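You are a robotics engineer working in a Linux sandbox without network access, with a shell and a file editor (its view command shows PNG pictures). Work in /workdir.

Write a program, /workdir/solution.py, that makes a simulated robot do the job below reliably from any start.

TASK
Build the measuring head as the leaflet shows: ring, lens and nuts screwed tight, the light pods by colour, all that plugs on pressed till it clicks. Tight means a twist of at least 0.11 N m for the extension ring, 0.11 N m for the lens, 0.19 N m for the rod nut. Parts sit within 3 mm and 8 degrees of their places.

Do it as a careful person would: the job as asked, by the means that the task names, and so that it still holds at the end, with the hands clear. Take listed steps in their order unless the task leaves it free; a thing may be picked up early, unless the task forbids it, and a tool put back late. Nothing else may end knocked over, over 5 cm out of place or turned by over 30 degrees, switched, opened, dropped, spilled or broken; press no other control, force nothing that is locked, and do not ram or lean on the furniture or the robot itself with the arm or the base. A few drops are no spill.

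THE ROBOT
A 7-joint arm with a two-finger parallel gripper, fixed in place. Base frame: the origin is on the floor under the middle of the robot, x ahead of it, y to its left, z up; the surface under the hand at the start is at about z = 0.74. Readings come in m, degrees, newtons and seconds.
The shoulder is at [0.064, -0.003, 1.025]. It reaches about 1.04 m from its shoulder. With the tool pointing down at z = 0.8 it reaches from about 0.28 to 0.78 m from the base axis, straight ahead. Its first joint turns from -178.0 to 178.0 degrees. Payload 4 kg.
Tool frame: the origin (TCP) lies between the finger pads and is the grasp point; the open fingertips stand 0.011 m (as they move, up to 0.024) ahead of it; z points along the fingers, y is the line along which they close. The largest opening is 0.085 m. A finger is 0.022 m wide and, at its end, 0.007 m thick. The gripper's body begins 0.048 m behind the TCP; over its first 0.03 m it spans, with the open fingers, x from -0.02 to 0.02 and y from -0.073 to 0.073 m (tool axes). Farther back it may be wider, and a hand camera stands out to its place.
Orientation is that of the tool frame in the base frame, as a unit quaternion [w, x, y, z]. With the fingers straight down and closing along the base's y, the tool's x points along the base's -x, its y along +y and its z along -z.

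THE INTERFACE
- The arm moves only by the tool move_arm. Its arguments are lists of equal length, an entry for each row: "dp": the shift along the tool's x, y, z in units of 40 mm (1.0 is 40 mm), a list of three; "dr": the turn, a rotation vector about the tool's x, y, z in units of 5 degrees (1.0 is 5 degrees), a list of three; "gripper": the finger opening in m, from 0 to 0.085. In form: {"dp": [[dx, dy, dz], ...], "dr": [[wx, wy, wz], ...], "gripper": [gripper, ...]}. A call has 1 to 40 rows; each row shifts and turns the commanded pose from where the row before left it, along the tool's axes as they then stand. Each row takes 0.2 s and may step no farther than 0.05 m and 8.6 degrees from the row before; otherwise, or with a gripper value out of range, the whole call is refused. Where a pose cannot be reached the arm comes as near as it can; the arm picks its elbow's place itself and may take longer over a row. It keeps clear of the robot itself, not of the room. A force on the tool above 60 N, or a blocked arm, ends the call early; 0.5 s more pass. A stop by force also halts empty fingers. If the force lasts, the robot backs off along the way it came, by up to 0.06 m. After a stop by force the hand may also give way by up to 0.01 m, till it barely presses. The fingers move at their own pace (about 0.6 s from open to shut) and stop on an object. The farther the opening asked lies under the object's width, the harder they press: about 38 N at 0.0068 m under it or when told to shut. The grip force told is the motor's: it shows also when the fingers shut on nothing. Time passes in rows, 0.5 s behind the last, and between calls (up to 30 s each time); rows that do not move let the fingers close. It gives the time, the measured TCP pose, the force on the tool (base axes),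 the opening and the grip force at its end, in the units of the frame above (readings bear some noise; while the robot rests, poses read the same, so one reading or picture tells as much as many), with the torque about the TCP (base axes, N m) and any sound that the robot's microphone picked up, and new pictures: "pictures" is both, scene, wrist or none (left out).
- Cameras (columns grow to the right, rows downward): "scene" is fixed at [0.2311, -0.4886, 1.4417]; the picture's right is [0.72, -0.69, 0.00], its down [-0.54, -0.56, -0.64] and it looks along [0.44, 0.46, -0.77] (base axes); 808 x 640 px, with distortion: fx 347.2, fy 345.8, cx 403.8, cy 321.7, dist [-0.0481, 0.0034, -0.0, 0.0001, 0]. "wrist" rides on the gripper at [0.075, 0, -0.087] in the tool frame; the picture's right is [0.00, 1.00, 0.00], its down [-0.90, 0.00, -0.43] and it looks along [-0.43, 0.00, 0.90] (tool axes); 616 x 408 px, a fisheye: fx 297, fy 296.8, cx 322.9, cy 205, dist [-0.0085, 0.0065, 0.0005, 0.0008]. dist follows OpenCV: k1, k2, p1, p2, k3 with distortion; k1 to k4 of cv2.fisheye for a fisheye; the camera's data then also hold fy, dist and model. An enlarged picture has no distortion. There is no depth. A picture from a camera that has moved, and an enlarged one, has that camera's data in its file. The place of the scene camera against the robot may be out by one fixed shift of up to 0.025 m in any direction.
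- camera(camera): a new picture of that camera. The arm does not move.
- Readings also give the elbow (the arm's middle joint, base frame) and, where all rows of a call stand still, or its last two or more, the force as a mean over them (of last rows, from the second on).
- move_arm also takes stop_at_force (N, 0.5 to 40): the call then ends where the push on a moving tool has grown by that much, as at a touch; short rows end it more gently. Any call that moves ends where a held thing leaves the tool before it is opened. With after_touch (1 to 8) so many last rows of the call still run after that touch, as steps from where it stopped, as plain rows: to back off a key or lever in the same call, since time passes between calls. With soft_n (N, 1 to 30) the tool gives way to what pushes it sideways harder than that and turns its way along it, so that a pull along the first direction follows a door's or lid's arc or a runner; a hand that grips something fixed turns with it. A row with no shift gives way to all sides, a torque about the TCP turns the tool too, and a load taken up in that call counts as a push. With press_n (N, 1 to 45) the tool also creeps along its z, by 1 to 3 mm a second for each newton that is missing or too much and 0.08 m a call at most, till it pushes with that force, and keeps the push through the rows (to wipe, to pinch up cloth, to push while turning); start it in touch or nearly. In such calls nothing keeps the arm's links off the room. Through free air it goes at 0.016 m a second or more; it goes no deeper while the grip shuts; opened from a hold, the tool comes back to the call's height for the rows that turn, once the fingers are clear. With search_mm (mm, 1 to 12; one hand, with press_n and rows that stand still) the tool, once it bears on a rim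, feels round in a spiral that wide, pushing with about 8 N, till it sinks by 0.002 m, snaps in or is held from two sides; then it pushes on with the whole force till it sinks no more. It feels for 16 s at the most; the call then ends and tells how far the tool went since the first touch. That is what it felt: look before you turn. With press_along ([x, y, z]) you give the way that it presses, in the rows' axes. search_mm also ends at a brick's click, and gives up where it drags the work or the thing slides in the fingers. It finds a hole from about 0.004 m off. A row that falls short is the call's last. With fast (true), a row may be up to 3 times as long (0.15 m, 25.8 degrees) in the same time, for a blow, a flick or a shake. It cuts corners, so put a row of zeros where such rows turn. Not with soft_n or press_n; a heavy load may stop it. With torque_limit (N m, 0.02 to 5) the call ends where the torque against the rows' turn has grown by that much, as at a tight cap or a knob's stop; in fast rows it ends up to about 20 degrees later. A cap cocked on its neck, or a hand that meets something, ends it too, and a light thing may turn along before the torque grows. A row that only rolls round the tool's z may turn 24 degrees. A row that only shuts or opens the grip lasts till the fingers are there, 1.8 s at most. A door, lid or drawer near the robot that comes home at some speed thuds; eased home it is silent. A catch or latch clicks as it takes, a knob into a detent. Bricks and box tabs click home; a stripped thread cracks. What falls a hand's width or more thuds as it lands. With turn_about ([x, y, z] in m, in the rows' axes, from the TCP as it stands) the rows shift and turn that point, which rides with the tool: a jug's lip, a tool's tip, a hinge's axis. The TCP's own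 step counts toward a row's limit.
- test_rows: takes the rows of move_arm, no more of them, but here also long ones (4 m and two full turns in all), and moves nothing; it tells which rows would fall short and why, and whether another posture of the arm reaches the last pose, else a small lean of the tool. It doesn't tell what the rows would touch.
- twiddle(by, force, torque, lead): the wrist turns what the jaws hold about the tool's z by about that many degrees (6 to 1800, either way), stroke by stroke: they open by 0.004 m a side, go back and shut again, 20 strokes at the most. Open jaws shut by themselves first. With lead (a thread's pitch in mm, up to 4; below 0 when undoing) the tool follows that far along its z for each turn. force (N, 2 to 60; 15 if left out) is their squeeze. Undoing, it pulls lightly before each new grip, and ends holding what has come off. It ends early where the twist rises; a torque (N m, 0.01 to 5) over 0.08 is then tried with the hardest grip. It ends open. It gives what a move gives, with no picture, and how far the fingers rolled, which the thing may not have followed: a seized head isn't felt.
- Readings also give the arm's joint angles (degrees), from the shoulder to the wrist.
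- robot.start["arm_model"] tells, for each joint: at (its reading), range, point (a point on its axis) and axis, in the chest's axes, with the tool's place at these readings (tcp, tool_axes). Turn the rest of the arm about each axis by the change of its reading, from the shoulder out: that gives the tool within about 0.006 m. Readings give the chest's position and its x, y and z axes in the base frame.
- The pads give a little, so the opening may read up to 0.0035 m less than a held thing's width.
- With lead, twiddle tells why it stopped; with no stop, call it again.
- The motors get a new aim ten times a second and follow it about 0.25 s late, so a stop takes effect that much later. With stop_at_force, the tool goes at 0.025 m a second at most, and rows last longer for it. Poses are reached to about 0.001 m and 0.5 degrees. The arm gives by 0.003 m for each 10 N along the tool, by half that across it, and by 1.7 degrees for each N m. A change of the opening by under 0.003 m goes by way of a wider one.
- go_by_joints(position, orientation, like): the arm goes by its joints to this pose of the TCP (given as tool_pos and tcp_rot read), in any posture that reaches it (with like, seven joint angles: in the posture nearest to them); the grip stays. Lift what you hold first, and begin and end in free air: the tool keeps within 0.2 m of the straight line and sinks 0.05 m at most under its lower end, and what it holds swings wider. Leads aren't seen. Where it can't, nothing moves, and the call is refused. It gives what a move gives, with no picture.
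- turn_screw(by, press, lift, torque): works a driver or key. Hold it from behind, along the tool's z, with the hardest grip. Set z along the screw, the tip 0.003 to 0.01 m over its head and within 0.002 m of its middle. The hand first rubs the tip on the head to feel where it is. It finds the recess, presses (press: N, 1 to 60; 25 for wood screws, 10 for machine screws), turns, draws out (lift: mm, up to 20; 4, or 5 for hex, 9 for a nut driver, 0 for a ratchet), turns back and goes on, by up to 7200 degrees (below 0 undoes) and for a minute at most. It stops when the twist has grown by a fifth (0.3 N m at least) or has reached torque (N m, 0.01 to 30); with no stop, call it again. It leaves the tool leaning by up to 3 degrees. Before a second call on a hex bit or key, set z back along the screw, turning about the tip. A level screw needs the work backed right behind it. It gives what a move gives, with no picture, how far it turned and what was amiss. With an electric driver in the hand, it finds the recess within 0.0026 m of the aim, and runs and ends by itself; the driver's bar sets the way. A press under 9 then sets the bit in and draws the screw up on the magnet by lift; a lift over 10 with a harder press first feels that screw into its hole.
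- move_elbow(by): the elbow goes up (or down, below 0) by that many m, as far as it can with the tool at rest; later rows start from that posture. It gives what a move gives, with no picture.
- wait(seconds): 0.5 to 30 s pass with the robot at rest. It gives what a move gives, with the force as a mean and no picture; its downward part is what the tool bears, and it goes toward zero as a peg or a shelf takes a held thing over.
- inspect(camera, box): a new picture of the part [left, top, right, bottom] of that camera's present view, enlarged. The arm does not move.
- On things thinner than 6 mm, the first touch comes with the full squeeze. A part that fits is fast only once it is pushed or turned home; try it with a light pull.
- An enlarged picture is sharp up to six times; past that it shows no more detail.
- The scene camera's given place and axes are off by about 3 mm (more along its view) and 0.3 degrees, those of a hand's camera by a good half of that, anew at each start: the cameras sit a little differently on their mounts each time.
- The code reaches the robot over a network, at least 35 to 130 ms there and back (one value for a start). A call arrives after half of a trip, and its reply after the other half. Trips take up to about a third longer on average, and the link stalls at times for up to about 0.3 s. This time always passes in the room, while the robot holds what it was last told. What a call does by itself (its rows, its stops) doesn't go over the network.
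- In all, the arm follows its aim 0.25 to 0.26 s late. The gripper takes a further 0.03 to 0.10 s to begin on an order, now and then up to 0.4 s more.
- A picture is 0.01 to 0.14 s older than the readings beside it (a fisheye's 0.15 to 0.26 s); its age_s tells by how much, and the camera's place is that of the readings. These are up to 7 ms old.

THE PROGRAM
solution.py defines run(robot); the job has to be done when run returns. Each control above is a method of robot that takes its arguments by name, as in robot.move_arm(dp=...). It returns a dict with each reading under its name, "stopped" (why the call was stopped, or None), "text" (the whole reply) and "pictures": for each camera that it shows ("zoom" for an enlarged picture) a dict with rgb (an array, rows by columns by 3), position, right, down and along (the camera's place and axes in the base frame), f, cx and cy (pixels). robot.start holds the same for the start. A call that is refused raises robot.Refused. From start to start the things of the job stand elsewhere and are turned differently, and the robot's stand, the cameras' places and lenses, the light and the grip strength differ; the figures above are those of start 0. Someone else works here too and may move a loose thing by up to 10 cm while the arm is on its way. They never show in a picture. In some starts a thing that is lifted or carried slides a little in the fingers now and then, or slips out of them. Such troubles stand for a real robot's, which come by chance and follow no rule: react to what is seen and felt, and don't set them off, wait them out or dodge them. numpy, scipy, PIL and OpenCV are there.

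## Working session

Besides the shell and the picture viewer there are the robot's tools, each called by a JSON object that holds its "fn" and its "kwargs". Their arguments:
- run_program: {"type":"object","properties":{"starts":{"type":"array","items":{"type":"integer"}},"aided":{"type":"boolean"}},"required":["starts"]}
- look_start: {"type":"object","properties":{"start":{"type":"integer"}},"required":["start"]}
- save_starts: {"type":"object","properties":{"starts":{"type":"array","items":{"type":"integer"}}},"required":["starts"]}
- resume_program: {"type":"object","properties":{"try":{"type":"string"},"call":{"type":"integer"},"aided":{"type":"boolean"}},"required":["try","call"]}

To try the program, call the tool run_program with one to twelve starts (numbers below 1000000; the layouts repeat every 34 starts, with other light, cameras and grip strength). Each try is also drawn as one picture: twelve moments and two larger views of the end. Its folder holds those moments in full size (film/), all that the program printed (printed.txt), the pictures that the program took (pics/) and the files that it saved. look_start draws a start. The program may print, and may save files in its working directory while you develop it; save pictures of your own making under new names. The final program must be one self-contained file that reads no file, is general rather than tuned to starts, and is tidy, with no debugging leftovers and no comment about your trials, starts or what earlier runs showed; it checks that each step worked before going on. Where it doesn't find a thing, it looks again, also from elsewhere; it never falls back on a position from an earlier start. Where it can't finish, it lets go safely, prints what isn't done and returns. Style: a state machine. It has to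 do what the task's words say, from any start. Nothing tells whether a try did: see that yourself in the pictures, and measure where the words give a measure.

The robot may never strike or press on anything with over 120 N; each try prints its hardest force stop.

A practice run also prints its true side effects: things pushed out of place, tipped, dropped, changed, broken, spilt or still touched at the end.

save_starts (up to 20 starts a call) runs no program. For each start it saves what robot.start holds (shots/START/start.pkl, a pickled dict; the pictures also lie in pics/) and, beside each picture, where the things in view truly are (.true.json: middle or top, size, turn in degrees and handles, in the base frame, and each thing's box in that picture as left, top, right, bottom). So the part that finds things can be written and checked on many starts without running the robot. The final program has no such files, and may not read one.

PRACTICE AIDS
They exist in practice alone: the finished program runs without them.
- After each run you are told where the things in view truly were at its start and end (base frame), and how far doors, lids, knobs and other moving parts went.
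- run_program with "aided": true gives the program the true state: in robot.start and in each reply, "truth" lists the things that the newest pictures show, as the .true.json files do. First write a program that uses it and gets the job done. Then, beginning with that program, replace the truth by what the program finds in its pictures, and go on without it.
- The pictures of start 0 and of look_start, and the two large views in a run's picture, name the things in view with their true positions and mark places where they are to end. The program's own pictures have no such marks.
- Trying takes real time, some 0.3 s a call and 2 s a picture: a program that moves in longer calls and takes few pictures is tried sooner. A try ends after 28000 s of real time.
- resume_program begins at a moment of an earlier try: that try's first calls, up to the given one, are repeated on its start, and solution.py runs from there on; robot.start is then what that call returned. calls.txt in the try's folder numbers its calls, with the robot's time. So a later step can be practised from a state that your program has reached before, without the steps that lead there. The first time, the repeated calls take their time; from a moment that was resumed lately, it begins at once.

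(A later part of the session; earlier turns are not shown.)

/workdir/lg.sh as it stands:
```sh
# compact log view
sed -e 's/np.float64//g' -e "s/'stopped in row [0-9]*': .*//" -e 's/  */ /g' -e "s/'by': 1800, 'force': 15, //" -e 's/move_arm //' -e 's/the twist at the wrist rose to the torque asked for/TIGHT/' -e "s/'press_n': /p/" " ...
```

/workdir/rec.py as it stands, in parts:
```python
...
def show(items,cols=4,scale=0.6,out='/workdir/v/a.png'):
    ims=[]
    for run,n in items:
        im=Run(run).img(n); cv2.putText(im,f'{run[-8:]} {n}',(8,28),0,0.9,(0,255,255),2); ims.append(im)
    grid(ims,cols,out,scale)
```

```bash
cd /workdir; cat src/h_plan.py
```

```text
# ---------------------------------------------------------------- planning grasps and ways

GAP = 4.5  # between each open pad and the part
PLAY = 9.0  # that shut fingers go before they meet the thing that they shove
TILTS = (0, 10, 15, 20, 25, 30, 37, 45, 53, 60)
OFF_CENTRE = (0, 4, 7, 10, 14, 18)  # how far a part in a tight place may sit from the pads' middle


@lru_cache(maxsize=1)
def leaflet_skin():
    """Points round the leaflet, with a margin, and under its side edges, where its stand is."""
    sheet = apply(LEAFLET_LEAN, bounds((LEAFLET,), 7.0).skin(11))
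    sides = sheet[np.abs(sheet[:, 0]) > LEAFLET.length / 2]
    return np.vstack([sheet] + [sides - [0, 0, drop] for drop in range(15, 260, 15)])


class Room:
    """What the hand and its load have to keep clear of."""

    def __init__(self, bench, without=(), slack=0.0):
        self.plate, self.slack = bench.plate, slack
        known = [(shape, pose) for shape, pose in bench.fixtures() if LEAFLET not in shape]
        known += [(t.part.shape, t.pose) for t in bench.loose if t not in without]
        known += [((replace(t.part.body, z0=-70),), t.pose) for t in bench.mounted if t.kind == "bridge"]
        points = np.vstack([apply(bench.leaflet, leaflet_skin())] + [apply(pose, skin_of(shape)) for shape, pose in known])
        self.points = points[points[:, 2] > TABLE + 1.5]

    def clearance(self, shape, pose, most):
        """The distance of a shape from all things and from the wall, up to the most that matters."""
        box = apply(pose, bounds(shape).corners())
        points = self.points[((self.points > box.min(0) - most) & (self.points < box.max(0) + most)).all(1)]
        points = apply(inverse(pose), points)
        wall = WALL - apply(inverse(self.plate) @ pose, corners_of(shape))[:, 1].max()
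        return min([most, wall] + [solid.distance(points).min() for solid in solids(shape) if len(points)])

    def is_free(self, tool, carried, margin):
        """Whether the shapes that go with the tool are well above the table and clear of all things."""
        return all(lowest(shape, tool @ held) > TABLE + 56 + margin and self.clearance(shape, tool @ held, margin) >= margin
                   for shape, held in carried)

    def way_up(self, tool, carried, least=0):
        """Poses from the tool's straight up to where it is free to travel."""
        poses = [tool]
        for lift in range(10, 400, 10):
            if lift > least and self.is_free(poses[-1], carried, 22):
                break
            poses.append(within_reach(shift(z=lift) @ tool))
        return poses

    def route(self, start, goal, carried, extra=0.0):
        """The lowest free way from a station to a pose, both in free air."""
        end = polar(goal)
        for z in [*np.arange(max(start[2], end[2]) + extra, 1110, 30), max(start[2], 1110)]:
            for most in (1000, 620, 500, 400):
                stations = [np.array([at[0], min(at[1], away), z, *at[3:]])
                            for at, away in ((start, 1000), (start, most), (end, most), (end, 1000))]
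                if all(self.is_free(pose, carried, 16) for pose in curve(*stations)):
                    return curve(start, *stations, end)
        return curve(start, *stations, end)

    def hand_cost(self, tool, opening, lift):
        """How awkward a pose is for the hand, which comes down to it from this high. Infinite if it cannot."""
        shape = hand_shape(round(opening))
        if (not reachable(tool) or not reachable(shift(z=lift) @ tool) or lowest(shape[4:], tool) < TABLE + 6 - 3 * self.slack
                or self.clearance(shape, tool, 2) < 1.8 - self.slack):
            return np.inf
        return abs(polar(tool)[3]) / 60 - self.clearance(shape, shift(z=6) @ tool, 9)

    def free_spots(self, shape, near, lane=()):
        """Roomy points on the table, some near the robot and some farther out, to set a part down on."""
        grid = apply(self.plate, [[x, y, 0] for x in range(-520, 521, 20) for y in range(-200, 301, 20)])
        away = np.hypot(*(grid - SHOULDER)[:, :2].T)
        space = cKDTree(np.vstack([self.points, *lane])[:, :2]).query(grid[:, :2])[0] - radius_of(shape)
        fine = (away > 340) & (away < 640) & (space > 20) & (over(BENCH, self.plate, grid) < -radius_of(shape) - 45)
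        merit = np.minimum(space, 65) - 0.04 * np.linalg.norm(grid - near, axis=1) - 0.1 * np.abs(away - 480)
        found = []
        for point in grid[fine][np.argsort(-merit[fine])]:
            alike = [other for other in found if (radius(other) > 540) == (radius(point) > 540)]
            if len(alike) < 3 and all(np.linalg.norm(point - other) > 60 for other in alike):
                found.append(point)
        return found


@dataclass
class Grasp:
    """How a thing is taken, and what for: to mount it, to stand or lay it on the table, or just to pluck it out."""
    thing: Thing
    tool: np.ndarray
    held: np.ndarray  # the part's pose in the tool frame
    width: float
    opening: float
    purpose: str
    lane: tuple = ()  # points to keep away from when it is set down
    tries: int = 0  # how often it has been set onto its seat in this grasp


@dataclass
class Shove:
    """How a thing that cannot be taken where it is gets moved with the shut fingers."""
    thing: Thing
    tool: np.ndarray
    way: np.ndarray
    opening: float = 0.0


@lru_cache(maxsize=2000)
def pad_places(kind, axes, floors):
    """The part's width between the pads and, for each way off centre, its pose in the tool frame with most of the
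    pads on it.

    axes is the part's rotation in the tool frame. floors holds pairs of an upward direction (tool x and z) and
    the height above the part's lowest point that the fingertips keep; the present one comes first."""
    body = PARTS[kind].body
    local = np.eye(4)
    local[:3, :3] = Rotation.from_matrix(np.reshape(axes, (3, 3))).as_matrix()
    local = local @ shift(z=-(body.z0 + body.z1) / 2)
    corners = apply(local, body.corners())
    width = np.ptp(corners[:, 1])
    across = np.cross([0, 1, 0], local[:3, 2])
    half = 3.0 if isinstance(body, Disc) else np.ptp(corners @ across) / 2
    face = np.array([a * across + b * (body.z1 - body.z0) * local[:3, 2]
                     for a in np.linspace(-half, half, int(half / 2) + 4) for b in np.linspace(-0.48, 0.48, 12)])[:, ::2]
    tips = np.stack(np.meshgrid(np.arange(-30, 30.1), np.arange(-30, 30, 0.5)), -1).reshape(-1, 2)
    for up, floor in floors:
        foot = (apply(local, corners_of(PARTS[kind].shape))[:, ::2] @ up).min()
        tips = tips[tips @ up - 11 * abs(up[0]) >= foot + floor - 0.01]
    offsets = face - tips[:, None]
    covered = ramp(np.abs(offsets[..., 0]), 11, 9) * ramp(np.abs(offsets[..., 1] + 18.5), 18.5, 17.5)
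    share = covered.mean(1)
    if width > WIDEST - 2 * GAP or share.max(initial=0) < 0.01:
        return width, {}
    level = np.array([floors[0][0][1], -floors[0][0][0]])
    centre = covered @ face / (covered.sum(1, keepdims=True) + 1e-9)
    merit = np.log(share + 1e-9) - 0.02 * np.abs(centre @ level) - 0.004 * np.abs(centre - tips)[:, 0] - 0.001 * tips[:, 1]
    best, places = merit.argmax(), {}
    for off in (side * size for size in OFF_CENTRE for side in (-1, 1)):
        fits = (np.abs((tips - tips[best]) @ level - off) < 0.6) & (share > 0.55 * share[best])
        if fits.any():
            x, z = tips[fits][merit[fits].argmax()]
            places[off] = shift(-x, 0, fingertip(width) - z) @ local
    return width, places


def closing_yaws(thing, plate):
    """The tool's yaws at which the pads close on the sides of a thing."""
    axes = thing.pose[:3, :3].T
    if thing.part.period:
        ways = [np.cross(axis, [0, 0, 1]) for axis in axes[:2] if abs(axis[2]) < np.abs(axes[:2, 2]).min() + 0.05]
    elif abs(axes[2, 2]) < 0.997:
        ways = axes[2:]
    else:
        return yaw_of(plate) + np.arange(0, 360, 15)
    return [np.degrees(np.arctan2(way[1], way[0])) + side for way in ways for side in (0, 180)]


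def squared(thing, closing):
    """The pose that a thing takes between pads that close along this direction."""
    middle = shift(*middle_of(thing.part.shape))
    centre = thing.pose @ middle
    if not thing.part.period:
        centre = centre @ turn(z=np.degrees(np.arctan2(-closing @ centre[:3, 0], closing @ centre[:3, 1])))
    way = closing @ centre[:3, :3]
    return centre @ turn(*np.degrees(np.cross(np.round(way), way))) @ inverse(middle)


def grasps(thing, purpose, yaws, tilt, off):
    """The grasps at these yaws, so tilted and so far off centre, that can serve the purpose."""
    part = thing.part
    for yaw in yaws:
        turned = turn(z=yaw) @ DOWN @ turn(y=tilt)
        pose = squared(thing, turned[:3, 1])
        axes = turned[:3, :3].T @ pose[:3, :3]
        up, floor = axes[::2, 2], 2.5 if thing.lying else part.floor
        if purpose == "lay":
            up, floor = np.array([up[1], -up[0]]) * np.sign(up[0] + 1e-9), 2.5
        if -up[1] > np.cos(np.radians(tilt_allowed(part, purpose) + 1)):
            floors = tuple((tuple(np.round(u, 3)), f) for u, f in ((turned[2, :3:2], min(part.floor, 2.5)), (up, floor)))
            width, places = pad_places(thing.kind, tuple(np.round(axes, 3).flat), floors)
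            for held in (places[side] for side in {off, -off} & set(places)):
                yield Grasp(thing, pose @ inverse(held), held, width, width + 2 * GAP, purpose)


def tilt_allowed(part, purpose):
    return {"slide": 26, "plug": 3, "screw": 1}[part.joint] if purpose == "mount" else 60


def goals_for(part, purpose, seat, spots):
    """The poses in which a part may be put down, in groups by preference."""
    if purpose == "mount":
        return [[seat @ turn(z=yaw) for yaw in range(0, 360, part.period or 15)]]
    if purpose == "stand":
        return [[standing(*spot, yaw) for yaw in range(0, 360, 20)] for spot in spots]
    return [[resting(part.shape, ON_END @ turn(z=spin), azimuth(spot) + side, spot)
             for side in (-90, 90) for spin in range(0, 360, 90)] for spot in spots]


def best_goal(room, grasp, goals):
    """The goal at which the hand has most room, or None. A part is laid only where it can be stood up next."""
    part = grasp.thing.part
    lift = part.entry + 40 if grasp.purpose == "mount" else 90
    for group in goals:
        tools = [(goal @ inverse(grasp.held), goal) for goal in group]
        costs = [(room.hand_cost(tool, grasp.opening, lift), goal) for tool, goal in tools
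                 if tilt_of(tool) < tilt_allowed(part, grasp.purpose) + 2 and abs(tool[2, 1]) < 0.2]
        for cost, goal in sorted(costs, key=lambda pair: pair[0])[:2]:
            if np.isfinite(cost) and (grasp.purpose != "lay" or aside_grasp(room, Thing(grasp.thing.kind, goal), ["stand"])):
                return goal
    return None


def best_grasp(room, thing, purpose, goals=None):
    """The plainest grasp that has room, both where the thing is and at one of the goals. Else None."""
    yaws = closing_yaws(thing, room.plate)
    plainest = 45 if thing.lying == (purpose != "lay") and lean_of(thing.pose) > 45 else 0
    heavy = thing.kind == "bridge" and not plainest
    styles = [(size, off) for size in TILTS for off in OFF_CENTRE
              if not (heavy and size > 25) and not (off and (heavy or purpose == "mount"))]
    placeable = {}
    for size, off in sorted(styles, key=lambda style: abs(style[0] - plainest) + 2.2 * style[1]):
        options = [(room.hand_cost(grasp.tool, grasp.opening, 90), grasp)
                   for tilt in {size, -size} for grasp in grasps(thing, purpose, yaws, tilt, off)]
        for cost, grasp in sorted(options, key=lambda pair: pair[0]):
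            key = np.round(grasp.held, 2).tobytes()
            if np.isfinite(cost) and key not in placeable:
                placeable[key] = goals is None or best_goal(room, grasp, goals) is not None
            if np.isfinite(cost) and placeable[key]:
                return grasp
    return None


def aside_grasp(room, thing, purposes=("stand", "lay"), lane=()):
    """A grasp that brings a thing to a free spot: upright, or else a step nearer to that. Else None."""
    spots = room.free_spots(thing.part.shape, thing.middle, lane)
    for purpose in purposes[:2 if lean_of(thing.pose) > 45 else 1]:
        grasp = best_grasp(room, thing, purpose, goals_for(thing.part, purpose, None, spots))
        if grasp:
            return replace(grasp, lane=lane)
    return None


def plan_aside(bench, things, lane=()):
    """A grasp that brings the first possible of these things to a free spot."""
    return next(filter(None, (aside_grasp(Room(bench, [thing]), thing, lane=lane) for thing in things)), None)


def plucks(thing):
    """Grasps, each with its cost, that may turn a thing a little as the pads close, or that hold only some of it."""
    body = thing.part.body
    skin, centre = apply(thing.pose, skin_of(thing.part.shape, 2.0)), apply(thing.pose, middle_of((body,)))
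    for yaw in range(0, 360, 10):
        closing = heading(yaw + 90)
        way = np.abs(closing @ thing.pose[:3, :3])
        skew = np.degrees(np.arccos(way.max() if thing.part.period else max(way[2], np.hypot(*way[:2]) - 1e-9)))
        pose = squared(thing, closing)
        sides = apply(pose, skin_of((body,), 2.0))
        aside = np.abs((sides - sides.mean(0)) @ closing)
        sides, width = sides[aside > aside.max() - 0.4], np.ptp(sides @ closing)
        for tilt, off, rise in product(range(-45, 46, 15), range(-12, 13, 6), range(-12, 25, 3)) if skew < 28 else ():
            tip = shift(*centre + off * heading(yaw) + [0, 0, rise]) @ turn(z=yaw) @ DOWN @ turn(y=tilt)
            touched, between = ((points - tip[:3, 3]) @ tip[:3, :3] for points in (sides, skin))
            share = np.mean((np.abs(touched[:, 0]) < 10) & (np.abs(touched[:, 2] + 19) < 17))
            between = between[(np.abs(between[:, 0]) < 14) & (between[:, 2] < 3), 1]
            if share > 0.2 and np.ptp(between) < WIDEST - 6:
                tool = tip @ shift(0, (between.min() + between.max()) / 2, -fingertip(width))
                yield (skew / 25 + abs(tilt) / 60 + abs(off) / 30 - np.log(share),
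                       Grasp(thing, tool, inverse(tool) @ pose, width, np.ptp(between) + 6, "pluck"))


def plan_pluck(bench, things):
    """Any grasp that gets one of these things out of a tight place, however it then hangs in the fingers."""
    room = Room(bench)
    for thing in things:
        others = Room(bench, [thing])
        for _, grasp in sorted(plucks(thing), key=lambda pair: pair[0]):
            shut = hand_shape(round(grasp.width))
            if (lowest(shut, grasp.tool) > TABLE + 1.5 and others.clearance(shut, grasp.tool, 1) > 0.5
                    and np.isfinite(room.hand_cost(grasp.tool, grasp.opening, 90))):
                return grasp
    return None


def in_the_way(bench, shape, poses, margin, but):
    """The loose things, but for one, that are near a shape at any of these poses."""
    def distance(thing, pose):
        points = apply(inverse(pose) @ thing.pose, skin_of(thing.part.shape))
        return min(solid.distance(points).min() for solid in solids(shape))
    return [thing for thing in bench.loose if thing is not but and min(distance(thing, pose) for pose in poses) < margin]


def make_room(bench, grasp):
    """A grasp that takes away one of the loose things that are in the way of another grasp."""
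    shape = hand_shape(round(grasp.opening))
    blockers = in_the_way(bench, shape, [grasp.tool], 3, grasp.thing)
    return plan_aside(bench, blockers, (apply(grasp.tool, corners_of(shape)),))


def shoving_tools(thing, angle):
    """Poses for the shut fingers to move a thing towards this angle: in the bridge's middle hole, or behind a part."""
    if thing.kind == "bridge":
        low = shift(*thing.pose[:3, 3] + 3 * heading(angle) + [0, 0, 2.5]) @ turn(z=angle + 180) @ DOWN
        return [low @ turn(y=tilt) @ shift(11, 0, -fingertip(0)) for tilt in TILTS[:-1]]
    skin = apply(thing.pose, skin_of(thing.part.shape))
    behind = thing.middle + heading(angle) * ((skin - thing.middle) @ heading(angle)).min()
    behind[2] = skin[:, 2].min() + 3
    return [shift(*behind - heading(angle) * (PLAY + (7 if side % 180 else 11)) + [0, 0, 11 * abs(np.sin(np.radians(tilt)))])
            @ turn(z=angle + side) @ DOWN @ turn(y=tilt) @ shift(z=-fingertip(0))
            for tilt in (0, 15, -15, 30, -30) for side in (90, 270, 0, 180)]


def plan_shove(bench, thing):
    """Moves a thing to where it can be taken, along the best lane; first clears that lane."""
    shape, fixed, lanes = thing.part.shape, Room(bench, bench.loose), []
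    least = fixed.clearance(shape, thing.pose, 10) - 1.0
    wide, pitch = (60, 15) if thing.kind == "bridge" else (180, 8)
    for angle in azimuth(thing.middle) + 180 + np.arange(-wide, wide + 1, 15):
        poses = [thing.pose]
        while len(poses) < 1.6 * pitch:
            poses.append(shift(*pitch * heading(angle)) @ poses[-1])
            if fixed.clearance(shape, poses[-1], 10) < least or not bench.admits(apply(poses[-1], corners_of(shape))).all():
                break
            if len(poses) > 3 and any_grasp(fixed, replace(thing, pose=poses[-3])):
                blockers = in_the_way(bench, shape, poses[1:], 10, thing)
                lanes.append((len(blockers) + len(poses) / 20, angle, poses, blockers))
                break
    for _, angle, poses, blockers in sorted(lanes, key=lambda lane: lane[0]):
        if blockers:
            task = plan_aside(bench, blockers, tuple(apply(pose, skin_of(shape)) for pose in poses))
        else:
            room, way = Room(bench, [thing]), (poses[-1] - poses[0])[:3, 3] + PLAY * heading(angle)
            task = next((Shove(thing, tool, way) for tool in shoving_tools(thing, angle)
                         if all(np.isfinite(room.hand_cost(shift(*k * way) @ tool, 0, 70)) for k in np.linspace(0, 1, 5))), None)
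        if task:
            return task
    return None


def any_grasp(room, thing):
    """A grasp of use for a thing, wherever it may go next. Else None."""
    if lean_of(thing.pose) < 45:
        return best_grasp(room, thing, "mount" if thing.kind == "bridge" else "stand")
    return best_grasp(room, thing, "stand") or best_grasp(room, thing, "lay")


def next_task(bench, kind, seat):
    """What to take hold of next to get a part of this kind onto its seat. None if nothing helps."""
    things = sorted((thing for thing in bench.loose if thing.kind == kind), key=lambda thing: gap(thing.pose, seat))
    if not things:
        return None
    strays = [t for t in bench.loose if t is not things[0] and over(PLATE_SLAB[0], bench.plate, t.middle) < 0]
    task = plan_aside(bench, strays) or plan_pluck(bench, strays)
    for thing in things:
        task = task or best_grasp(Room(bench, [thing]), thing, "mount", goals_for(thing.part, "mount", seat, ()))
    if task:
        return task
    fixed, seated = Room(bench, bench.loose), Thing(kind, seat)
    if not best_grasp(Room(bench, things[:1]), seated, "mount"):
        grasp = best_grasp(fixed, seated, "mount")
        return grasp and make_room(bench, grasp)
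    task = plan_aside(bench, things)
    for thing in things:
        grasp = None if task else any_grasp(fixed, thing)
        task = task or grasp and make_room(bench, grasp) or plan_pluck(bench, [thing]) or plan_shove(bench, thing)
    return task
```

```bash
cd /workdir; sh lg.sh runs/024_start103/log.txt 200 | awk '$1>=380 && $1<=845' | head -90
```

```text
 384 c151 DROP lens at [ -0. -2. 115.]
 389 c152 {} off [-1.2 -0.9 29.6] F [-0.28, -0.04, -0.17] w 0.1 17.4 {'stopped': 'INJECTED DROP'}
 389 c152 STOPPED in carry INJECTED DROP [449.5 382. 855.2] [40.0, 42.4, -7.6, 81.1, 6.1, 56.6, -4.0]
 389 c152 RECOVER e1
 392 c155 measure_seated pic57 off [-0.16 0.42 1.9 ] share 0.85 TRUE-EST [0.2 0.1 2.5] tilt 0 yaw 152.0
 394 c157 GRASP lens mount r546 az44 z827 roll1 tilt0 e3
 396 c159 measure_resting pic59 lens moved [0.44 0.66] share 0.78 TRUE-EST [-0.1 0.6 0.6] tilt 0 yaw 152.0
 402 c162 DRAW_OFF e3
 404 c163 {p3.5} F [-2.07, 0.01, -2.11] w 31.4 26.7 
 467 c164 twiddle {'by': -1800, 'force': 15, 'torque': 0.5, 'lead': -1.0} F [-0.39, 0.23, -0.37] w 47.6 0.1 {'fingers rolled': -730.0, 'strokes': 5}
 471 c166 {p3.5} F [0.17, 0.07, -1.71] w 31.5 26.6 
 544 c167 twiddle {'by': -1800, 'force': 15, 'torque': 0.5, 'lead': -1.0} F [0.13, 0.09, -0.13] w 47.6 0.1 {'stopped': 'TIGHT', 'fingers rolled': -570.0, 'strokes': 6}
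 547 c169 {p3.5} F [0.07, 0.13, -1.52] w 31.7 26.5 
 556 c170 twiddle {'by': -1800, 'force': 15, 'torque': 0.5, 'lead': -1.0} F [0.9, 0.2, -2.4] w 31.7 27.1 {'stopped': 'it has come off its thread and is still held', 'fingers rolled': -150.0, 'strokes'
 559 c172 {p3.5} F [0.02, 0.04, -2.18] w 31.7 26.5 
 577 c173 twiddle {'by': -1800, 'force': 15, 'torque': 0.5, 'lead': -1.0} F [0.87, -0.02, 1.55] w 0.1 21.8 {'stopped': 'the grip shut on nothing', 'fingers rolled': 0.0, 'strokes': 0}
 580 c175 {p3.5} F [-0.02, -0.05, 0.1] w 0.1 21.6 
 581 c176 RECOVER e3
 584 c179 measure_seated pic60 off [ 0.09 -0.22 3.62] share 0.16 TRUE-EST [14.2 15.1 9.5] tilt 13 yaw 123.0
 584 c179 SEARCH lens e4
 588 c181 truth pic61 lens [([-1.0, 21.0, 78.0], 13)]
 588 c181 pic61 new [('lens', [-18.0, 32.0, 12.0], 0, 0.44)] gone [] missing []
 588 c181 EXAMINE lens e4
 598 c187 identify pic64 lens lead [-18. 32. 30.] ('REFUTED', [([-1.0, 21.0, 78.0], 13)])
 598 c187 SEARCH lens e4
 610 c189 truth pic65 lens [([-1.0, 21.0, 78.0], 13)]
 610 c189 pic65 new [('lens', [-1.0, 29.0, 28.0], 90, 0.28)] gone [] missing []
 610 c189 EXAMINE lens e4
 621 c195 identify pic68 lens lead [18. 28. 28.] ('REFUTED', [([-1.0, 21.0, 78.0], 13)])
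 621 c195 SEARCH lens e4
 637 c197 truth pic69 lens [([-1.0, 21.0, 78.0], 13)]
 637 c197 SEARCH lens e4
 641 c199 truth pic70 lens [([-1.0, 21.0, 78.0], 13)]
 641 c199 pic70 new [('lens', [24.0, 68.0, 0.0], 0, 0.28)] gone [] missing []
 641 c199 EXAMINE lens e4
 653 c205 identify pic73 lens lead [24. 68. 18.] ('REFUTED', [([-1.0, 21.0, 78.0], 13)])
 653 c205 SEARCH lens e4
 669 c207 truth pic74 lens [([-1.0, 21.0, 78.0], 13)]
 669 c207 EXAMINE lens e4
 679 c213 identify pic77 lens lead [-255. 83. 23.] ('REFUTED', [([-1.0, 21.0, 78.0], 13)])
 679 c213 SEARCH lens e4
 692 c215 truth pic78 lens [([-1.0, 21.0, 78.0], 13)]
 692 c215 SEARCH lens e4
 695 c217 truth pic79 lens [([-1.0, 21.0, 78.0], 13)]
 695 c217 EXAMINE lens e4
 707 c224 identify pic82 lens lead [112. 9. 29.] ('REFUTED', [([-1.0, 21.0, 78.0], 13)])
 707 c224 SEARCH lens e4
 725 c227 truth pic83 lens [([-1.0, 21.0, 78.0], 13)]
 725 c227 EXAMINE lens e4
 736 c233 identify pic86 lens lead [-283. 46. 20.] ('REFUTED', [([-1.0, 21.0, 78.0], 13)])
 736 c233 SEARCH lens e4
 753 c235 truth pic87 lens [([-1.0, 21.0, 78.0], 13)]
 753 c235 EXAMINE lens e4
 763 c241 identify pic90 lens lead [-25. 14. 24.] ('REFUTED', [([-1.0, 21.0, 78.0], 13)])
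 763 c241 SEARCH lens e4
 783 c243 truth pic91 lens [([-1.0, 21.0, 78.0], 13)]
 783 c243 EXAMINE lens e4
 796 c249 identify pic94 lens lead [ 2. 21. 53.] [([-0.0, 21.0, 78.0], 15, 'TRUE-EST [-0.2 0.2 -0.2] tilt 13 yaw 123.0')]
 808 c251 GRASP lens mount r570 az44 z834 roll6 tilt15 e5
 811 c253 measure_resting pic96 lens moved [0.91 1.29] share 0.68 TRUE-EST [-0.1 0.4 -0.2] tilt 13 yaw 123.0
 821 c262 measure_held pic97 change [ 0.65 0.44 -0.01] turn [ 0.17 0.96 -0. ] share 0.52 TRUE-EST [-0.5 0.7 -0.9] tilt 2 yaw 117.0
 821 c263 INSERT lens roll0 tilt0 j[56, 44, 20, 81, -16, 59, 13] e5
 823 c264 {} off [ 1.4 0.4 12.6] F [-0.7, -0.1, -1.8] w 32.2 26.5 {'stopped': "stopped in row 2: the force on the tool changed by as much as was asked; the commanded pose now lies on the row's line, a
 823 c264 STOPPED in insert stopped in row 2: the force on the tool changed by as much as was asked; the commanded pose now lies on the row's line, as far along as the tool got [451.6 383.4 837.4] [55
 823 c264 RECOVER e5
 828 c268 measure_held pic99 change [-0. 0.08 0.16] turn [ 0.22 -0.1 -0. ] share 0.68 TRUE-EST [-0.2 0.4 -0.4] tilt 1 yaw 117.0
 828 c269 INSERT lens roll1 tilt1 j[55, 44, 19, 79, -15, 60, 12] e6
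 830 c270 {} off [-0. 0.3 12.4] F [-0.2, 0.0, -0.2] w 32.2 27.4 {'stopped': "stopped in row 2: the force on the tool changed by as much as was asked; the commanded pose now lies on the row's line, as 
 830 c270 STOPPED in insert stopped in row 2: the force on the tool changed by as much as was asked; the commanded pose now lies on the row's line, as far along as the tool got [450. 383.4 837.4] [54.
 830 c270 RECOVER e6
 834 c274 measure_held pic101 change [-0.03 -0.06 0.07] turn [ 0.14 -0.21 -0. ] share 0.76 TRUE-EST [-0.4 0.5 -0.3] tilt 0 yaw 117.0
 834 c275 INSERT lens roll0 tilt1 j[55, 44, 19, 80, -14, 60, 11] e7
 836 c276 {} off [ 1.1 -0.1 12.3] F [0.6, -0.2, -2.5] w 31.7 27.3 {'stopped': "stopped in row 2: the force on the tool changed by as much as was asked; the commanded pose now lies on the row's line, a
 836 c276 STOPPED in insert stopped in row 2: the force on the tool changed by as much as was asked; the commanded pose now lies on the row's line, as far along as the tool got [451.1 383. 837.4] [55.
 836 c276 RECOVER e7
 841 c280 measure_held pic103 change [-0.02 -0.09 0.19] turn [ 0.02 -0.86 -0. ] share 0.73 TRUE-EST [ 0.1 0.2 -0.2] tilt 1 yaw 117.0
 841 c281 INSERT lens roll0 tilt1 j[55, 43, 19, 81, -14, 59, 11] e8
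 844 c282 {} off [ 0.7 -0.1 11.9] F [0.1, 0.7, -2.4] w 31.7 27.0 {'stopped': "stopped in row 2: the force on the tool changed by as much as was asked; the commanded pose now lies on the row's line, as
 844 c282 STOPPED in insert stopped in row 2: the force on the tool changed by as much as was asked; the commanded pose now lies on the row's line, as far along as the tool got [450.6 382.8 837.1] [54
 844 c282 RECOVER e8
```

View /workdir/runs/024_start103/film.png

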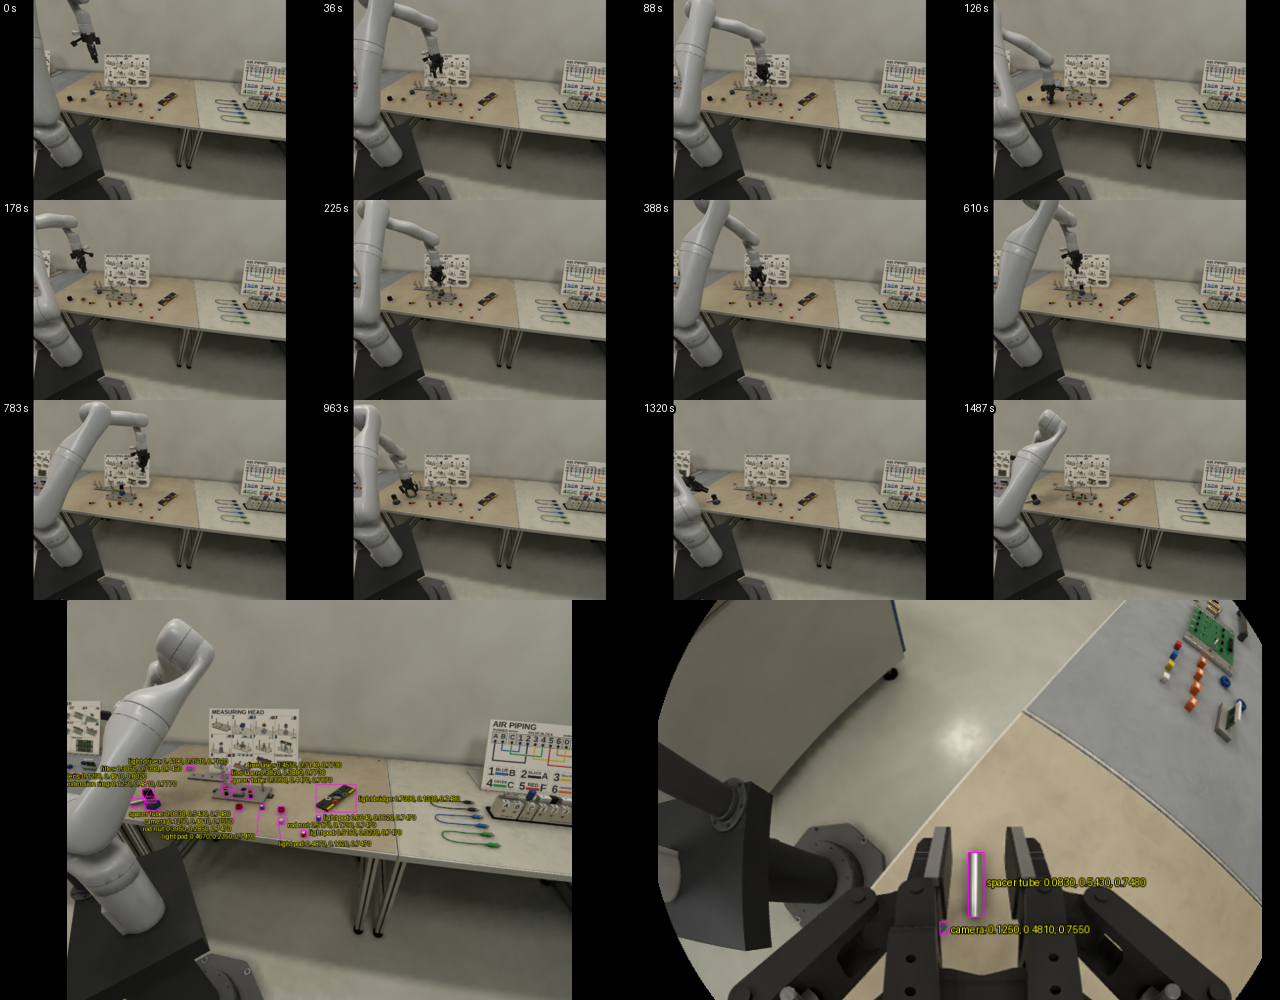

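```bash
cd /workdir; sh lg.sh runs/024_start107/log.txt 210 | awk '$1>=1630' | grep -v -E "truth pic|SEARCH|EXAMINE" | head -70
```

```text
 1630 c765 measure_resting pic234 bridge moved [2.16 0.78] share 0.88 TRUE-EST [-0.7 -0.2 0. ] tilt 0 yaw -153.0
 1637 c770 DROP bridge at [ 36. 29. 147.]
 1642 c771 {} off [43.1 -1.7 40.7] F [0.02, -0.06, 0.18] w 0.0 26.0 {'stopped': 'INJECTED DROP'}
 1642 c771 STOPPED in carry INJECTED DROP [497.3 307.9 886.5] [-5.9, 59.0, -67.1, 79.0, 36.8, 69.1, 65.1]
 1642 c771 RECOVER e1
 1650 c774 pic235 new [('bridge', [74.0, 77.0, 0.0], 0, 0.47)] gone [] missing []
 1661 c780 identify pic238 bridge lead [74. 77. 8.] ('REFUTED', [([74.0, 74.0, 15.0], 14)])
 1705 c788 identify pic242 bridge lead [10. 93. 12.] ('REFUTED', [([74.0, 74.0, 15.0], 14)])
 1752 c796 identify pic246 bridge lead [-21. 13. 49.] ('REFUTED', [([74.0, 74.0, 15.0], 14)])
 1800 c804 identify pic250 bridge lead [ 68. 100. 11.] ('REFUTED', [([74.0, 74.0, 15.0], 14)])
 1849 c812 identify pic254 bridge lead [140. 66. 14.] ('REFUTED', [([74.0, 74.0, 15.0], 14)])
 1925 c834 identify pic265 bridge lead [125. 50. 16.] ('REFUTED', [([74.0, 74.0, 15.0], 14)])
 1988 c848 identify pic272 bridge lead [23. -1. 36.] ('REFUTED', [([74.0, 74.0, 15.0], 14)])
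 2044 c858 identify pic277 bridge lead [ 6. -22. 49.] ('REFUTED', [([74.0, 74.0, 15.0], 14)])
 2101 c871 identify pic283 bridge lead [-18. -25. 29.] ('REFUTED', [([74.0, 74.0, 15.0], 14)])
 2168 c889 identify pic292 bridge lead [159. 51. 10.] ('REFUTED', [([74.0, 74.0, 15.0], 14)])
 2220 c901 identify pic298 bridge lead [-27. 93. 22.] ('REFUTED', [([74.0, 74.0, 15.0], 14)])
 2269 c909 identify pic302 bridge lead [137. 65. 13.] ('REFUTED', [([74.0, 74.0, 15.0], 14)])
 2313 c917 identify pic306 bridge lead [12. 98. 13.] ('REFUTED', [([74.0, 74.0, 15.0], 14)])
 2350 c919 pic307 new [('bridge', [63.0, 75.0, 16.0], 180, 0.27)] gone [] missing []
 2361 c925 identify pic310 bridge lead [63. 75. 8.] ('REFUTED', [([74.0, 74.0, 15.0], 14)])
 2410 c933 identify pic314 bridge lead [28. 5. 45.] ('REFUTED', [([74.0, 74.0, 15.0], 14)])
 2458 c941 identify pic318 bridge lead [ 67. 100. 11.] ('REFUTED', [([74.0, 74.0, 15.0], 14)])
 2518 c955 identify pic325 bridge lead [-25. -4. 38.] [([75.0, 77.0, 8.0], 180, 'TRUE-EST [-2.4 -1.5 7. ] tilt 14 yaw -59.0')]
 2551 c957 GRASP red pod stand r553 az15 z767 roll-0 tilt0 e3
 2584 c959 measure_resting pic327 red pod moved [ 0.37 -0.15] share 0.91 TRUE-EST [-0.3 -0.3 -0.8] tilt 0 yaw 45.0
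 2592 c965 measure_held pic328 change [-0.46 0.13 -0.26] turn [-0.03 -0.3 -0. ] share 0.91 TRUE-EST [ 0.1 -0.1 0.1] tilt 0 yaw 30.0
 2592 c966 SET_DOWN red pod roll3 tilt0 j[-10, 36, -11, 96, 9, 48, -4] e3
 2598 c968 {p4.0} off [ 0.2 1.1 -0.4] F [-0.17, 0.03, 2.55] w 18.0 31.8 
 2635 c974 GRASP nut stand r639 az25 z768 roll5 tilt0 e4
 2669 c976 measure_resting pic332 nut moved [-0.36 -0.29] share 0.82 TRUE-EST [ 0.6 0.7 -0.2] tilt 0 yaw -44.0
 2678 c982 measure_held pic333 change [0.14 0.2 0.22] turn [0.07 0.12 0. ] share 0.89 TRUE-EST [-0.5 0. 0.6] tilt 1 yaw -14.0
 2678 c983 SET_DOWN nut roll-8 tilt0 j[52, 38, -24, 97, 19, 49, -24] e4
 2684 c985 {p4.0} off [ 0.6 -0.8 -0.2] F [-0.25, -0.49, 2.24] w 25.2 31.7 
 2722 c991 GRASP green pod stand r404 az15 z767 roll-0 tilt0 e5
 2756 c993 measure_resting pic337 green pod moved [ 0.2 -0.23] share 0.94 TRUE-EST [-0.8 0.4 -0.8] tilt 0 yaw -38.0
 2763 c999 measure_held pic338 change [-0.55 0.13 -0.45] turn [-0.1 -0.34 -0. ] share 0.86 TRUE-EST [-0.4 0.5 0.1] tilt 0 yaw -34.0
 2763 c1000 SET_DOWN green pod roll7 tilt0 j[6, 49, -12, 70, 10, 62, 0] e5
 2770 c1002 {p4.0} off [ 1.7 0.2 -0.3] F [-0.84, -0.36, 2.72] w 18.0 31.9 
 2809 c1008 GRASP nut stand r476 az68 z768 roll7 tilt0 e6
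 2843 c1011 measure_resting pic342 nut moved [-0.56 -1.27] share 0.88 TRUE-EST [-0.5 -0.4 -0.2] tilt 0 yaw -15.0
 2851 c1018 measure_held pic343 change [-0.24 0.27 0.05] turn [0.11 0.16 0. ] share 0.88 TRUE-EST [-0.1 0.1 1. ] tilt 1 yaw -10.0
 2851 c1019 SET_DOWN nut roll-1 tilt0 j[64, 40, -27, 94, 22, 52, -19] e6
 2857 c1021 {p4.0} off [ 0.6 -0.3 -0.4] F [-0.29, 0.07, 2.36] w 26.1 32.1 
 2930 c1029 GRASP green pod stand r591 az13 z767 roll2 tilt0 e11
 2964 c1031 measure_resting pic348 green pod moved [ 0.51 -0.11] share 0.93 TRUE-EST [-0.2 0.1 -0.8] tilt 0 yaw -34.0
 2971 c1037 measure_held pic349 change [-0.39 0.16 -0.63] turn [ 0.15 -0.23 -0. ] share 0.88 TRUE-EST [-0.1 0.3 0. ] tilt 1 yaw -29.0
 2971 c1038 SET_DOWN green pod roll7 tilt0 j[5, 33, -11, 102, 9, 46, -1] e11
 2977 c1040 {p4.0} off [-0.4 1.1 -0.5] F [-0.7, -0.06, 2.72] w 17.7 32.2 
 3013 c1046 GRASP green pod stand r446 az13 z767 roll2 tilt0 e12
 3046 c1048 measure_resting pic353 green pod moved [ 0.05 -0.37] share 0.88 TRUE-EST [-0.8 0.3 -0.8] tilt 0 yaw -29.0
 3054 c1054 measure_held pic354 change [-0.24 0.13 -0.31] turn [-0.03 -0.36 -0. ] share 0.85 TRUE-EST [-0.2 -0. 0.1] tilt 0 yaw -24.0
 3054 c1055 SET_DOWN green pod roll6 tilt0 j[5, 26, -11, 116, 8, 38, -1] e12
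 3060 c1057 {p4.0} off [ 0.1 0.9 -0.5] F [-0.7, -0.13, 2.97] w 18.0 31.7 
 3096 c1063 GRASP green pod stand r374 az14 z767 roll1 tilt0 e13
 3129 c1065 measure_resting pic358 green pod moved [ 0.03 -0.41] share 0.92 TRUE-EST [-0.5 0.6 -0.8] tilt 0 yaw -23.0
 3137 c1070 measure_held pic359 change [-0.5 0.11 -0.02] turn [ 0.04 0.02 -0. ] share 0.90 TRUE-EST [0.2 0.1 0.3] tilt 0 yaw 22.0
 3137 c1071 SET_DOWN green pod roll-5 tilt0 j[52, 37, -20, 98, 16, 48, -20] e13
 3143 c1073 {p4.0} off [ 0.6 0.7 -0.2] F [-0.33, -0.48, 2.5] w 17.8 31.7 
 3178 c1079 GRASP green pod stand r468 az66 z767 roll-6 tilt0 e14
 3212 c1081 measure_resting pic363 green pod moved [ 0.08 -0.12] share 0.90 TRUE-EST [-0.8 -0.3 -0.8] tilt 0 yaw 22.0
 3219 c1086 measure_held pic364 change [-0.15 0.09 0.15] turn [-0.07 -0.1 0. ] share 0.79 TRUE-EST [-0.3 0.2 0.4] tilt 1 yaw 62.0
 3219 c1087 SET_DOWN green pod roll9 tilt0 j[72, 40, -29, 94, 23, 52, -10] e14
 3225 c1089 {p4.0} off [ 1.2 -0.8 -0.6] F [0.32, -0.79, 2.94] w 17.7 32.0 
 3229 c1093 GIVE_UP e18
 3261 c1094 END real 6240 s cpu 2151 pics 366
```

```bash
cd /workdir; cat rec.py; cat src/e_search.py | sed -n '/^def guesses/,$p'
```

```text
from dev import *
class Run:
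    def __init__(s,run):
        s.d=f'/workdir/runs/{run}'; s.R={r['pic']:r for r in pickle.load(open(s.d+'/record.pkl','rb'))}
        s.fs=sorted(glob.glob(s.d+'/pics/*zoom.png'),key=lambda f:int(f.split('/')[-1].split('_')[0]))
    def bench(s,n):
        r=s.R[n]; b=Bench(r['plate'],r['tint']); b.leaflet,b.rack=r['leaflet'],r['rack']
        b.loose=[Thing(*t) for t in r['loose']]; b.mounted=[Thing(*t) for t in r['mounted']]; return b
    def view(s,n):
        r=s.R[n]; return View(load(s.fs[n-1]),r['given'],r['width'],r['me'])
    def img(s,n,g=0.7): return (255*(cv2.resize(cv2.imread(s.fs[n-1]),(616,616))/255.)**g).astype(np.uint8)
    def truth(s,n,name=None):
        r=s.R[n]; return [(NAMES.get(t['name']),np.round(apply(inverse(r['plate']),np.array(t['centre'])*1000),1).tolist(),t['tilt'],t['yaw']) for t in r['truth'] if name is None or NAMES.get(t['name'])==name]
def show(items,cols=4,scale=0.6,out='/workdir/v/a.png'):
    ims=[]
    for run,n in items:
        im=Run(run).img(n); cv2.putText(im,f'{run[-8:]} {n}',(8,28),0,0.9,(0,255,255),2); ims.append(im)
    grid(ims,cols,out,scale)
def guesses(kind, point, view, rests):
    """For each way of resting, the best pose of a part that rests near a point."""
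    shape = PARTS[kind].shape
    size = radius_of(shape)
    for rest, period in rests:
        stride = 10 if size > 30 else 15
        trials = [best_by_colour(shape, resting(shape, rest, yaw, point), view, 0.8 * size + 4)
                  for yaw in np.arange(0, period or 1, stride)]
        score, pose = max(trials, key=lambda trial: trial[0])
        if score > 0.5:
            thing = judged(kind, snap(shape, pose, view, 2.5 + size / 20, 0.7 * stride if period else 0), view)
            yield thing if rest is UPRIGHT else replace(thing, score=0.92 * thing.score)


def outlined(kind, top, at, view, rests):
    """For each way of resting, the pose on a flat top that edges alone bear out best: for a part of the top's colour."""
    shape, centre = PARTS[kind].shape, apply(at, [top.x, top.y, top.z1])
    moves = at @ steps_within([top.length / 2, top.width / 2, 0, 0, 0, 0], [2.0] * 6) @ inverse(at)
    slopes = view.slopes(view.scale(centre))
    for rest, period in rests:
        trials = []
        for yaw in np.arange(0, period or 1, 8):
            pose = resting(shape, rest, yaw, centre)
            points, ways = facing_edges(shape, pose, view, 16)
            scores = (edge_scores(view, slopes, moves @ pose, points, ways) * view.shows(place(moves @ pose, points))).mean(1)
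            trials.append((scores.max(), moves[scores.argmax()] @ pose))
        pose = snap(shape, max(trials, key=lambda trial: trial[0])[1], view, 3, 5 if period else 0)
        yield Thing(kind, pose, edge_score(shape, pose, view) - 0.15)


def attitudes(part, pitch):
    """Turns, about so many degrees apart, that cover the ways in which a part may come to lie."""
    for lean in np.arange(0, 181 if part.period < 360 else 60, pitch):
        for way in np.linspace(0, 360, int(360 * np.sin(np.radians(lean)) / pitch) + 1, endpoint=False):
            yield from (turn(z=way) @ turn(y=lean) @ turn(z=spin) for spin in np.arange(0, part.period or 1, pitch))


def triangulated(shape, pose, views, reach):
    """Shifts a pose to where its colours agree best with views from several sides. Gives score and pose."""
    scores, poses = zip(*(best_by_colour(shape, pose, view, reach) for view in views))
    ways = [apply(slid, middle_of(shape)) - view.eye for slid, view in zip(poses, views)]
    across = [(score ** 2 + 0.01) * (np.eye(3) - np.outer(way, way) / (way @ way)) for score, way in zip(scores, ways)]
    point = np.linalg.solve(sum(across), sum(flat @ view.eye for flat, view in zip(across, views)))
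    return np.mean(scores), shift(*point - apply(pose, middle_of(shape))) @ pose


def tumbled(part, point, views):
    """The likely poses of a part that lies anyhow near a point, each with the share of its edges that the views show."""
    shape, middle, spin = part.shape, shift(*middle_of(part.shape)), bool(part.period)

    def best(centres, reach, count=1):
        trials = [triangulated(shape, centre @ inverse(middle), views, reach) for centre in centres]
        merits = [score * sum(edge_score(shape, pose, view, 0.8) for view in views) for score, pose in trials]
        return [trials[k][1] @ middle for k in np.argsort(merits)[::-1][:count]]

    point = best([shift(*point) @ attitude for attitude in attitudes(part, 45)], 30)[0][:3, 3]
    for centre in best([shift(*point) @ attitude for attitude in attitudes(part, 18)], 5, 16):
        for swing in (9, 4):
            centre = best(centre @ steps_within([0, 0, 0, swing, swing, swing * spin], [swing] * 6), 2)[0]
        pose = centre @ inverse(middle)
        for ranges in ([2, 2, 2, 0, 0, 0], [0, 0, 0, 8, 8, 8 * spin], [1, 1, 1, 0, 0, 0]):
            pose = align(shape, pose, views, ranges, pose @ middle, max(0.5, radius_of(shape) / 50))
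        yield fit(shape, pose, views, [1, 1, 1, 3, 3, 3 * spin], pose @ middle)


def measure_resting(thing, *views):
    """The pose of a thing that rests about where it was seen, and the share of its edges found."""
    shape, swing = thing.part.shape, 4.0 * thing.has_yaw
    pose = snap(shape, thing.pose, views[0], 2 + radius_of(shape) / 12, swing)
    return fit(shape, pose, views, [1, 1, 0, 0, 0, swing / 4], shift(*apply(pose, middle_of(shape))))


def overlap(thing, other):
    """Whether two things would take up the same room."""
    for one, two in ((thing, other), (other, thing)):
        inner = middle_of(one.part.shape) + 0.6 * (bounds(one.part.shape).corners() - middle_of(one.part.shape))
        points = apply(inverse(two.pose) @ one.pose, np.vstack([inner, inner.mean(0)]))
        if min(solid.distance(points).min() for solid in solids(two.part.shape)) < 0.5:
            return True
    return False
```

```bash
cd /workdir; export OMP_NUM_THREADS=1; cat t8.py | head -40; python -c "
from rec import *
show([('024_start107',n) for n in (235,236,237,238)],cols=4,scale=0.6)"
```

```text
from rec import *
for run in sys.argv[1:]:
    r=Run(run); ex=[n for n in sorted(r.R) if r.R[n]['state']=='examine']; tr=[ex[k:k+3] for k in range(0,len(ex),3)]
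    if run=='021_start70': tr=tr[:2]+tr[-1:]
    if run=='021_start76': tr=tr[:4]
    for ns in tr:
        t0=time.time(); b=r.bench(ns[-1]); kind=r.R[ns[-1]]['sought']; views=[]
        for n in ns:
            views.append(b.prepare(r.view(n)))
            for t in b.loose: views[-1].blind(t.part.shape,t.pose)
        k=len(b.loose); b.identify(kind,r.R[ns[-1]]['point'],views)
        p=apply(inverse(b.plate),r.R[ns[-1]]['point'])
        T=min(r.truth(ns[-1],kind.split()[-1]) or [('',[0,0,999],0,0)],key=lambda t:np.linalg.norm(t[1]-p))
        print(run,ns[-1],kind,'lead',p.round(),'->',[(apply(inverse(b.plate),t.middle).round(1).tolist(),round(lean_of(t.pose))) for t in b.loose[k:]],'TRUE',T[1:3],getattr(b,'dbg',''),'%.0fs'%(time.time()-t0),flush=True)
```

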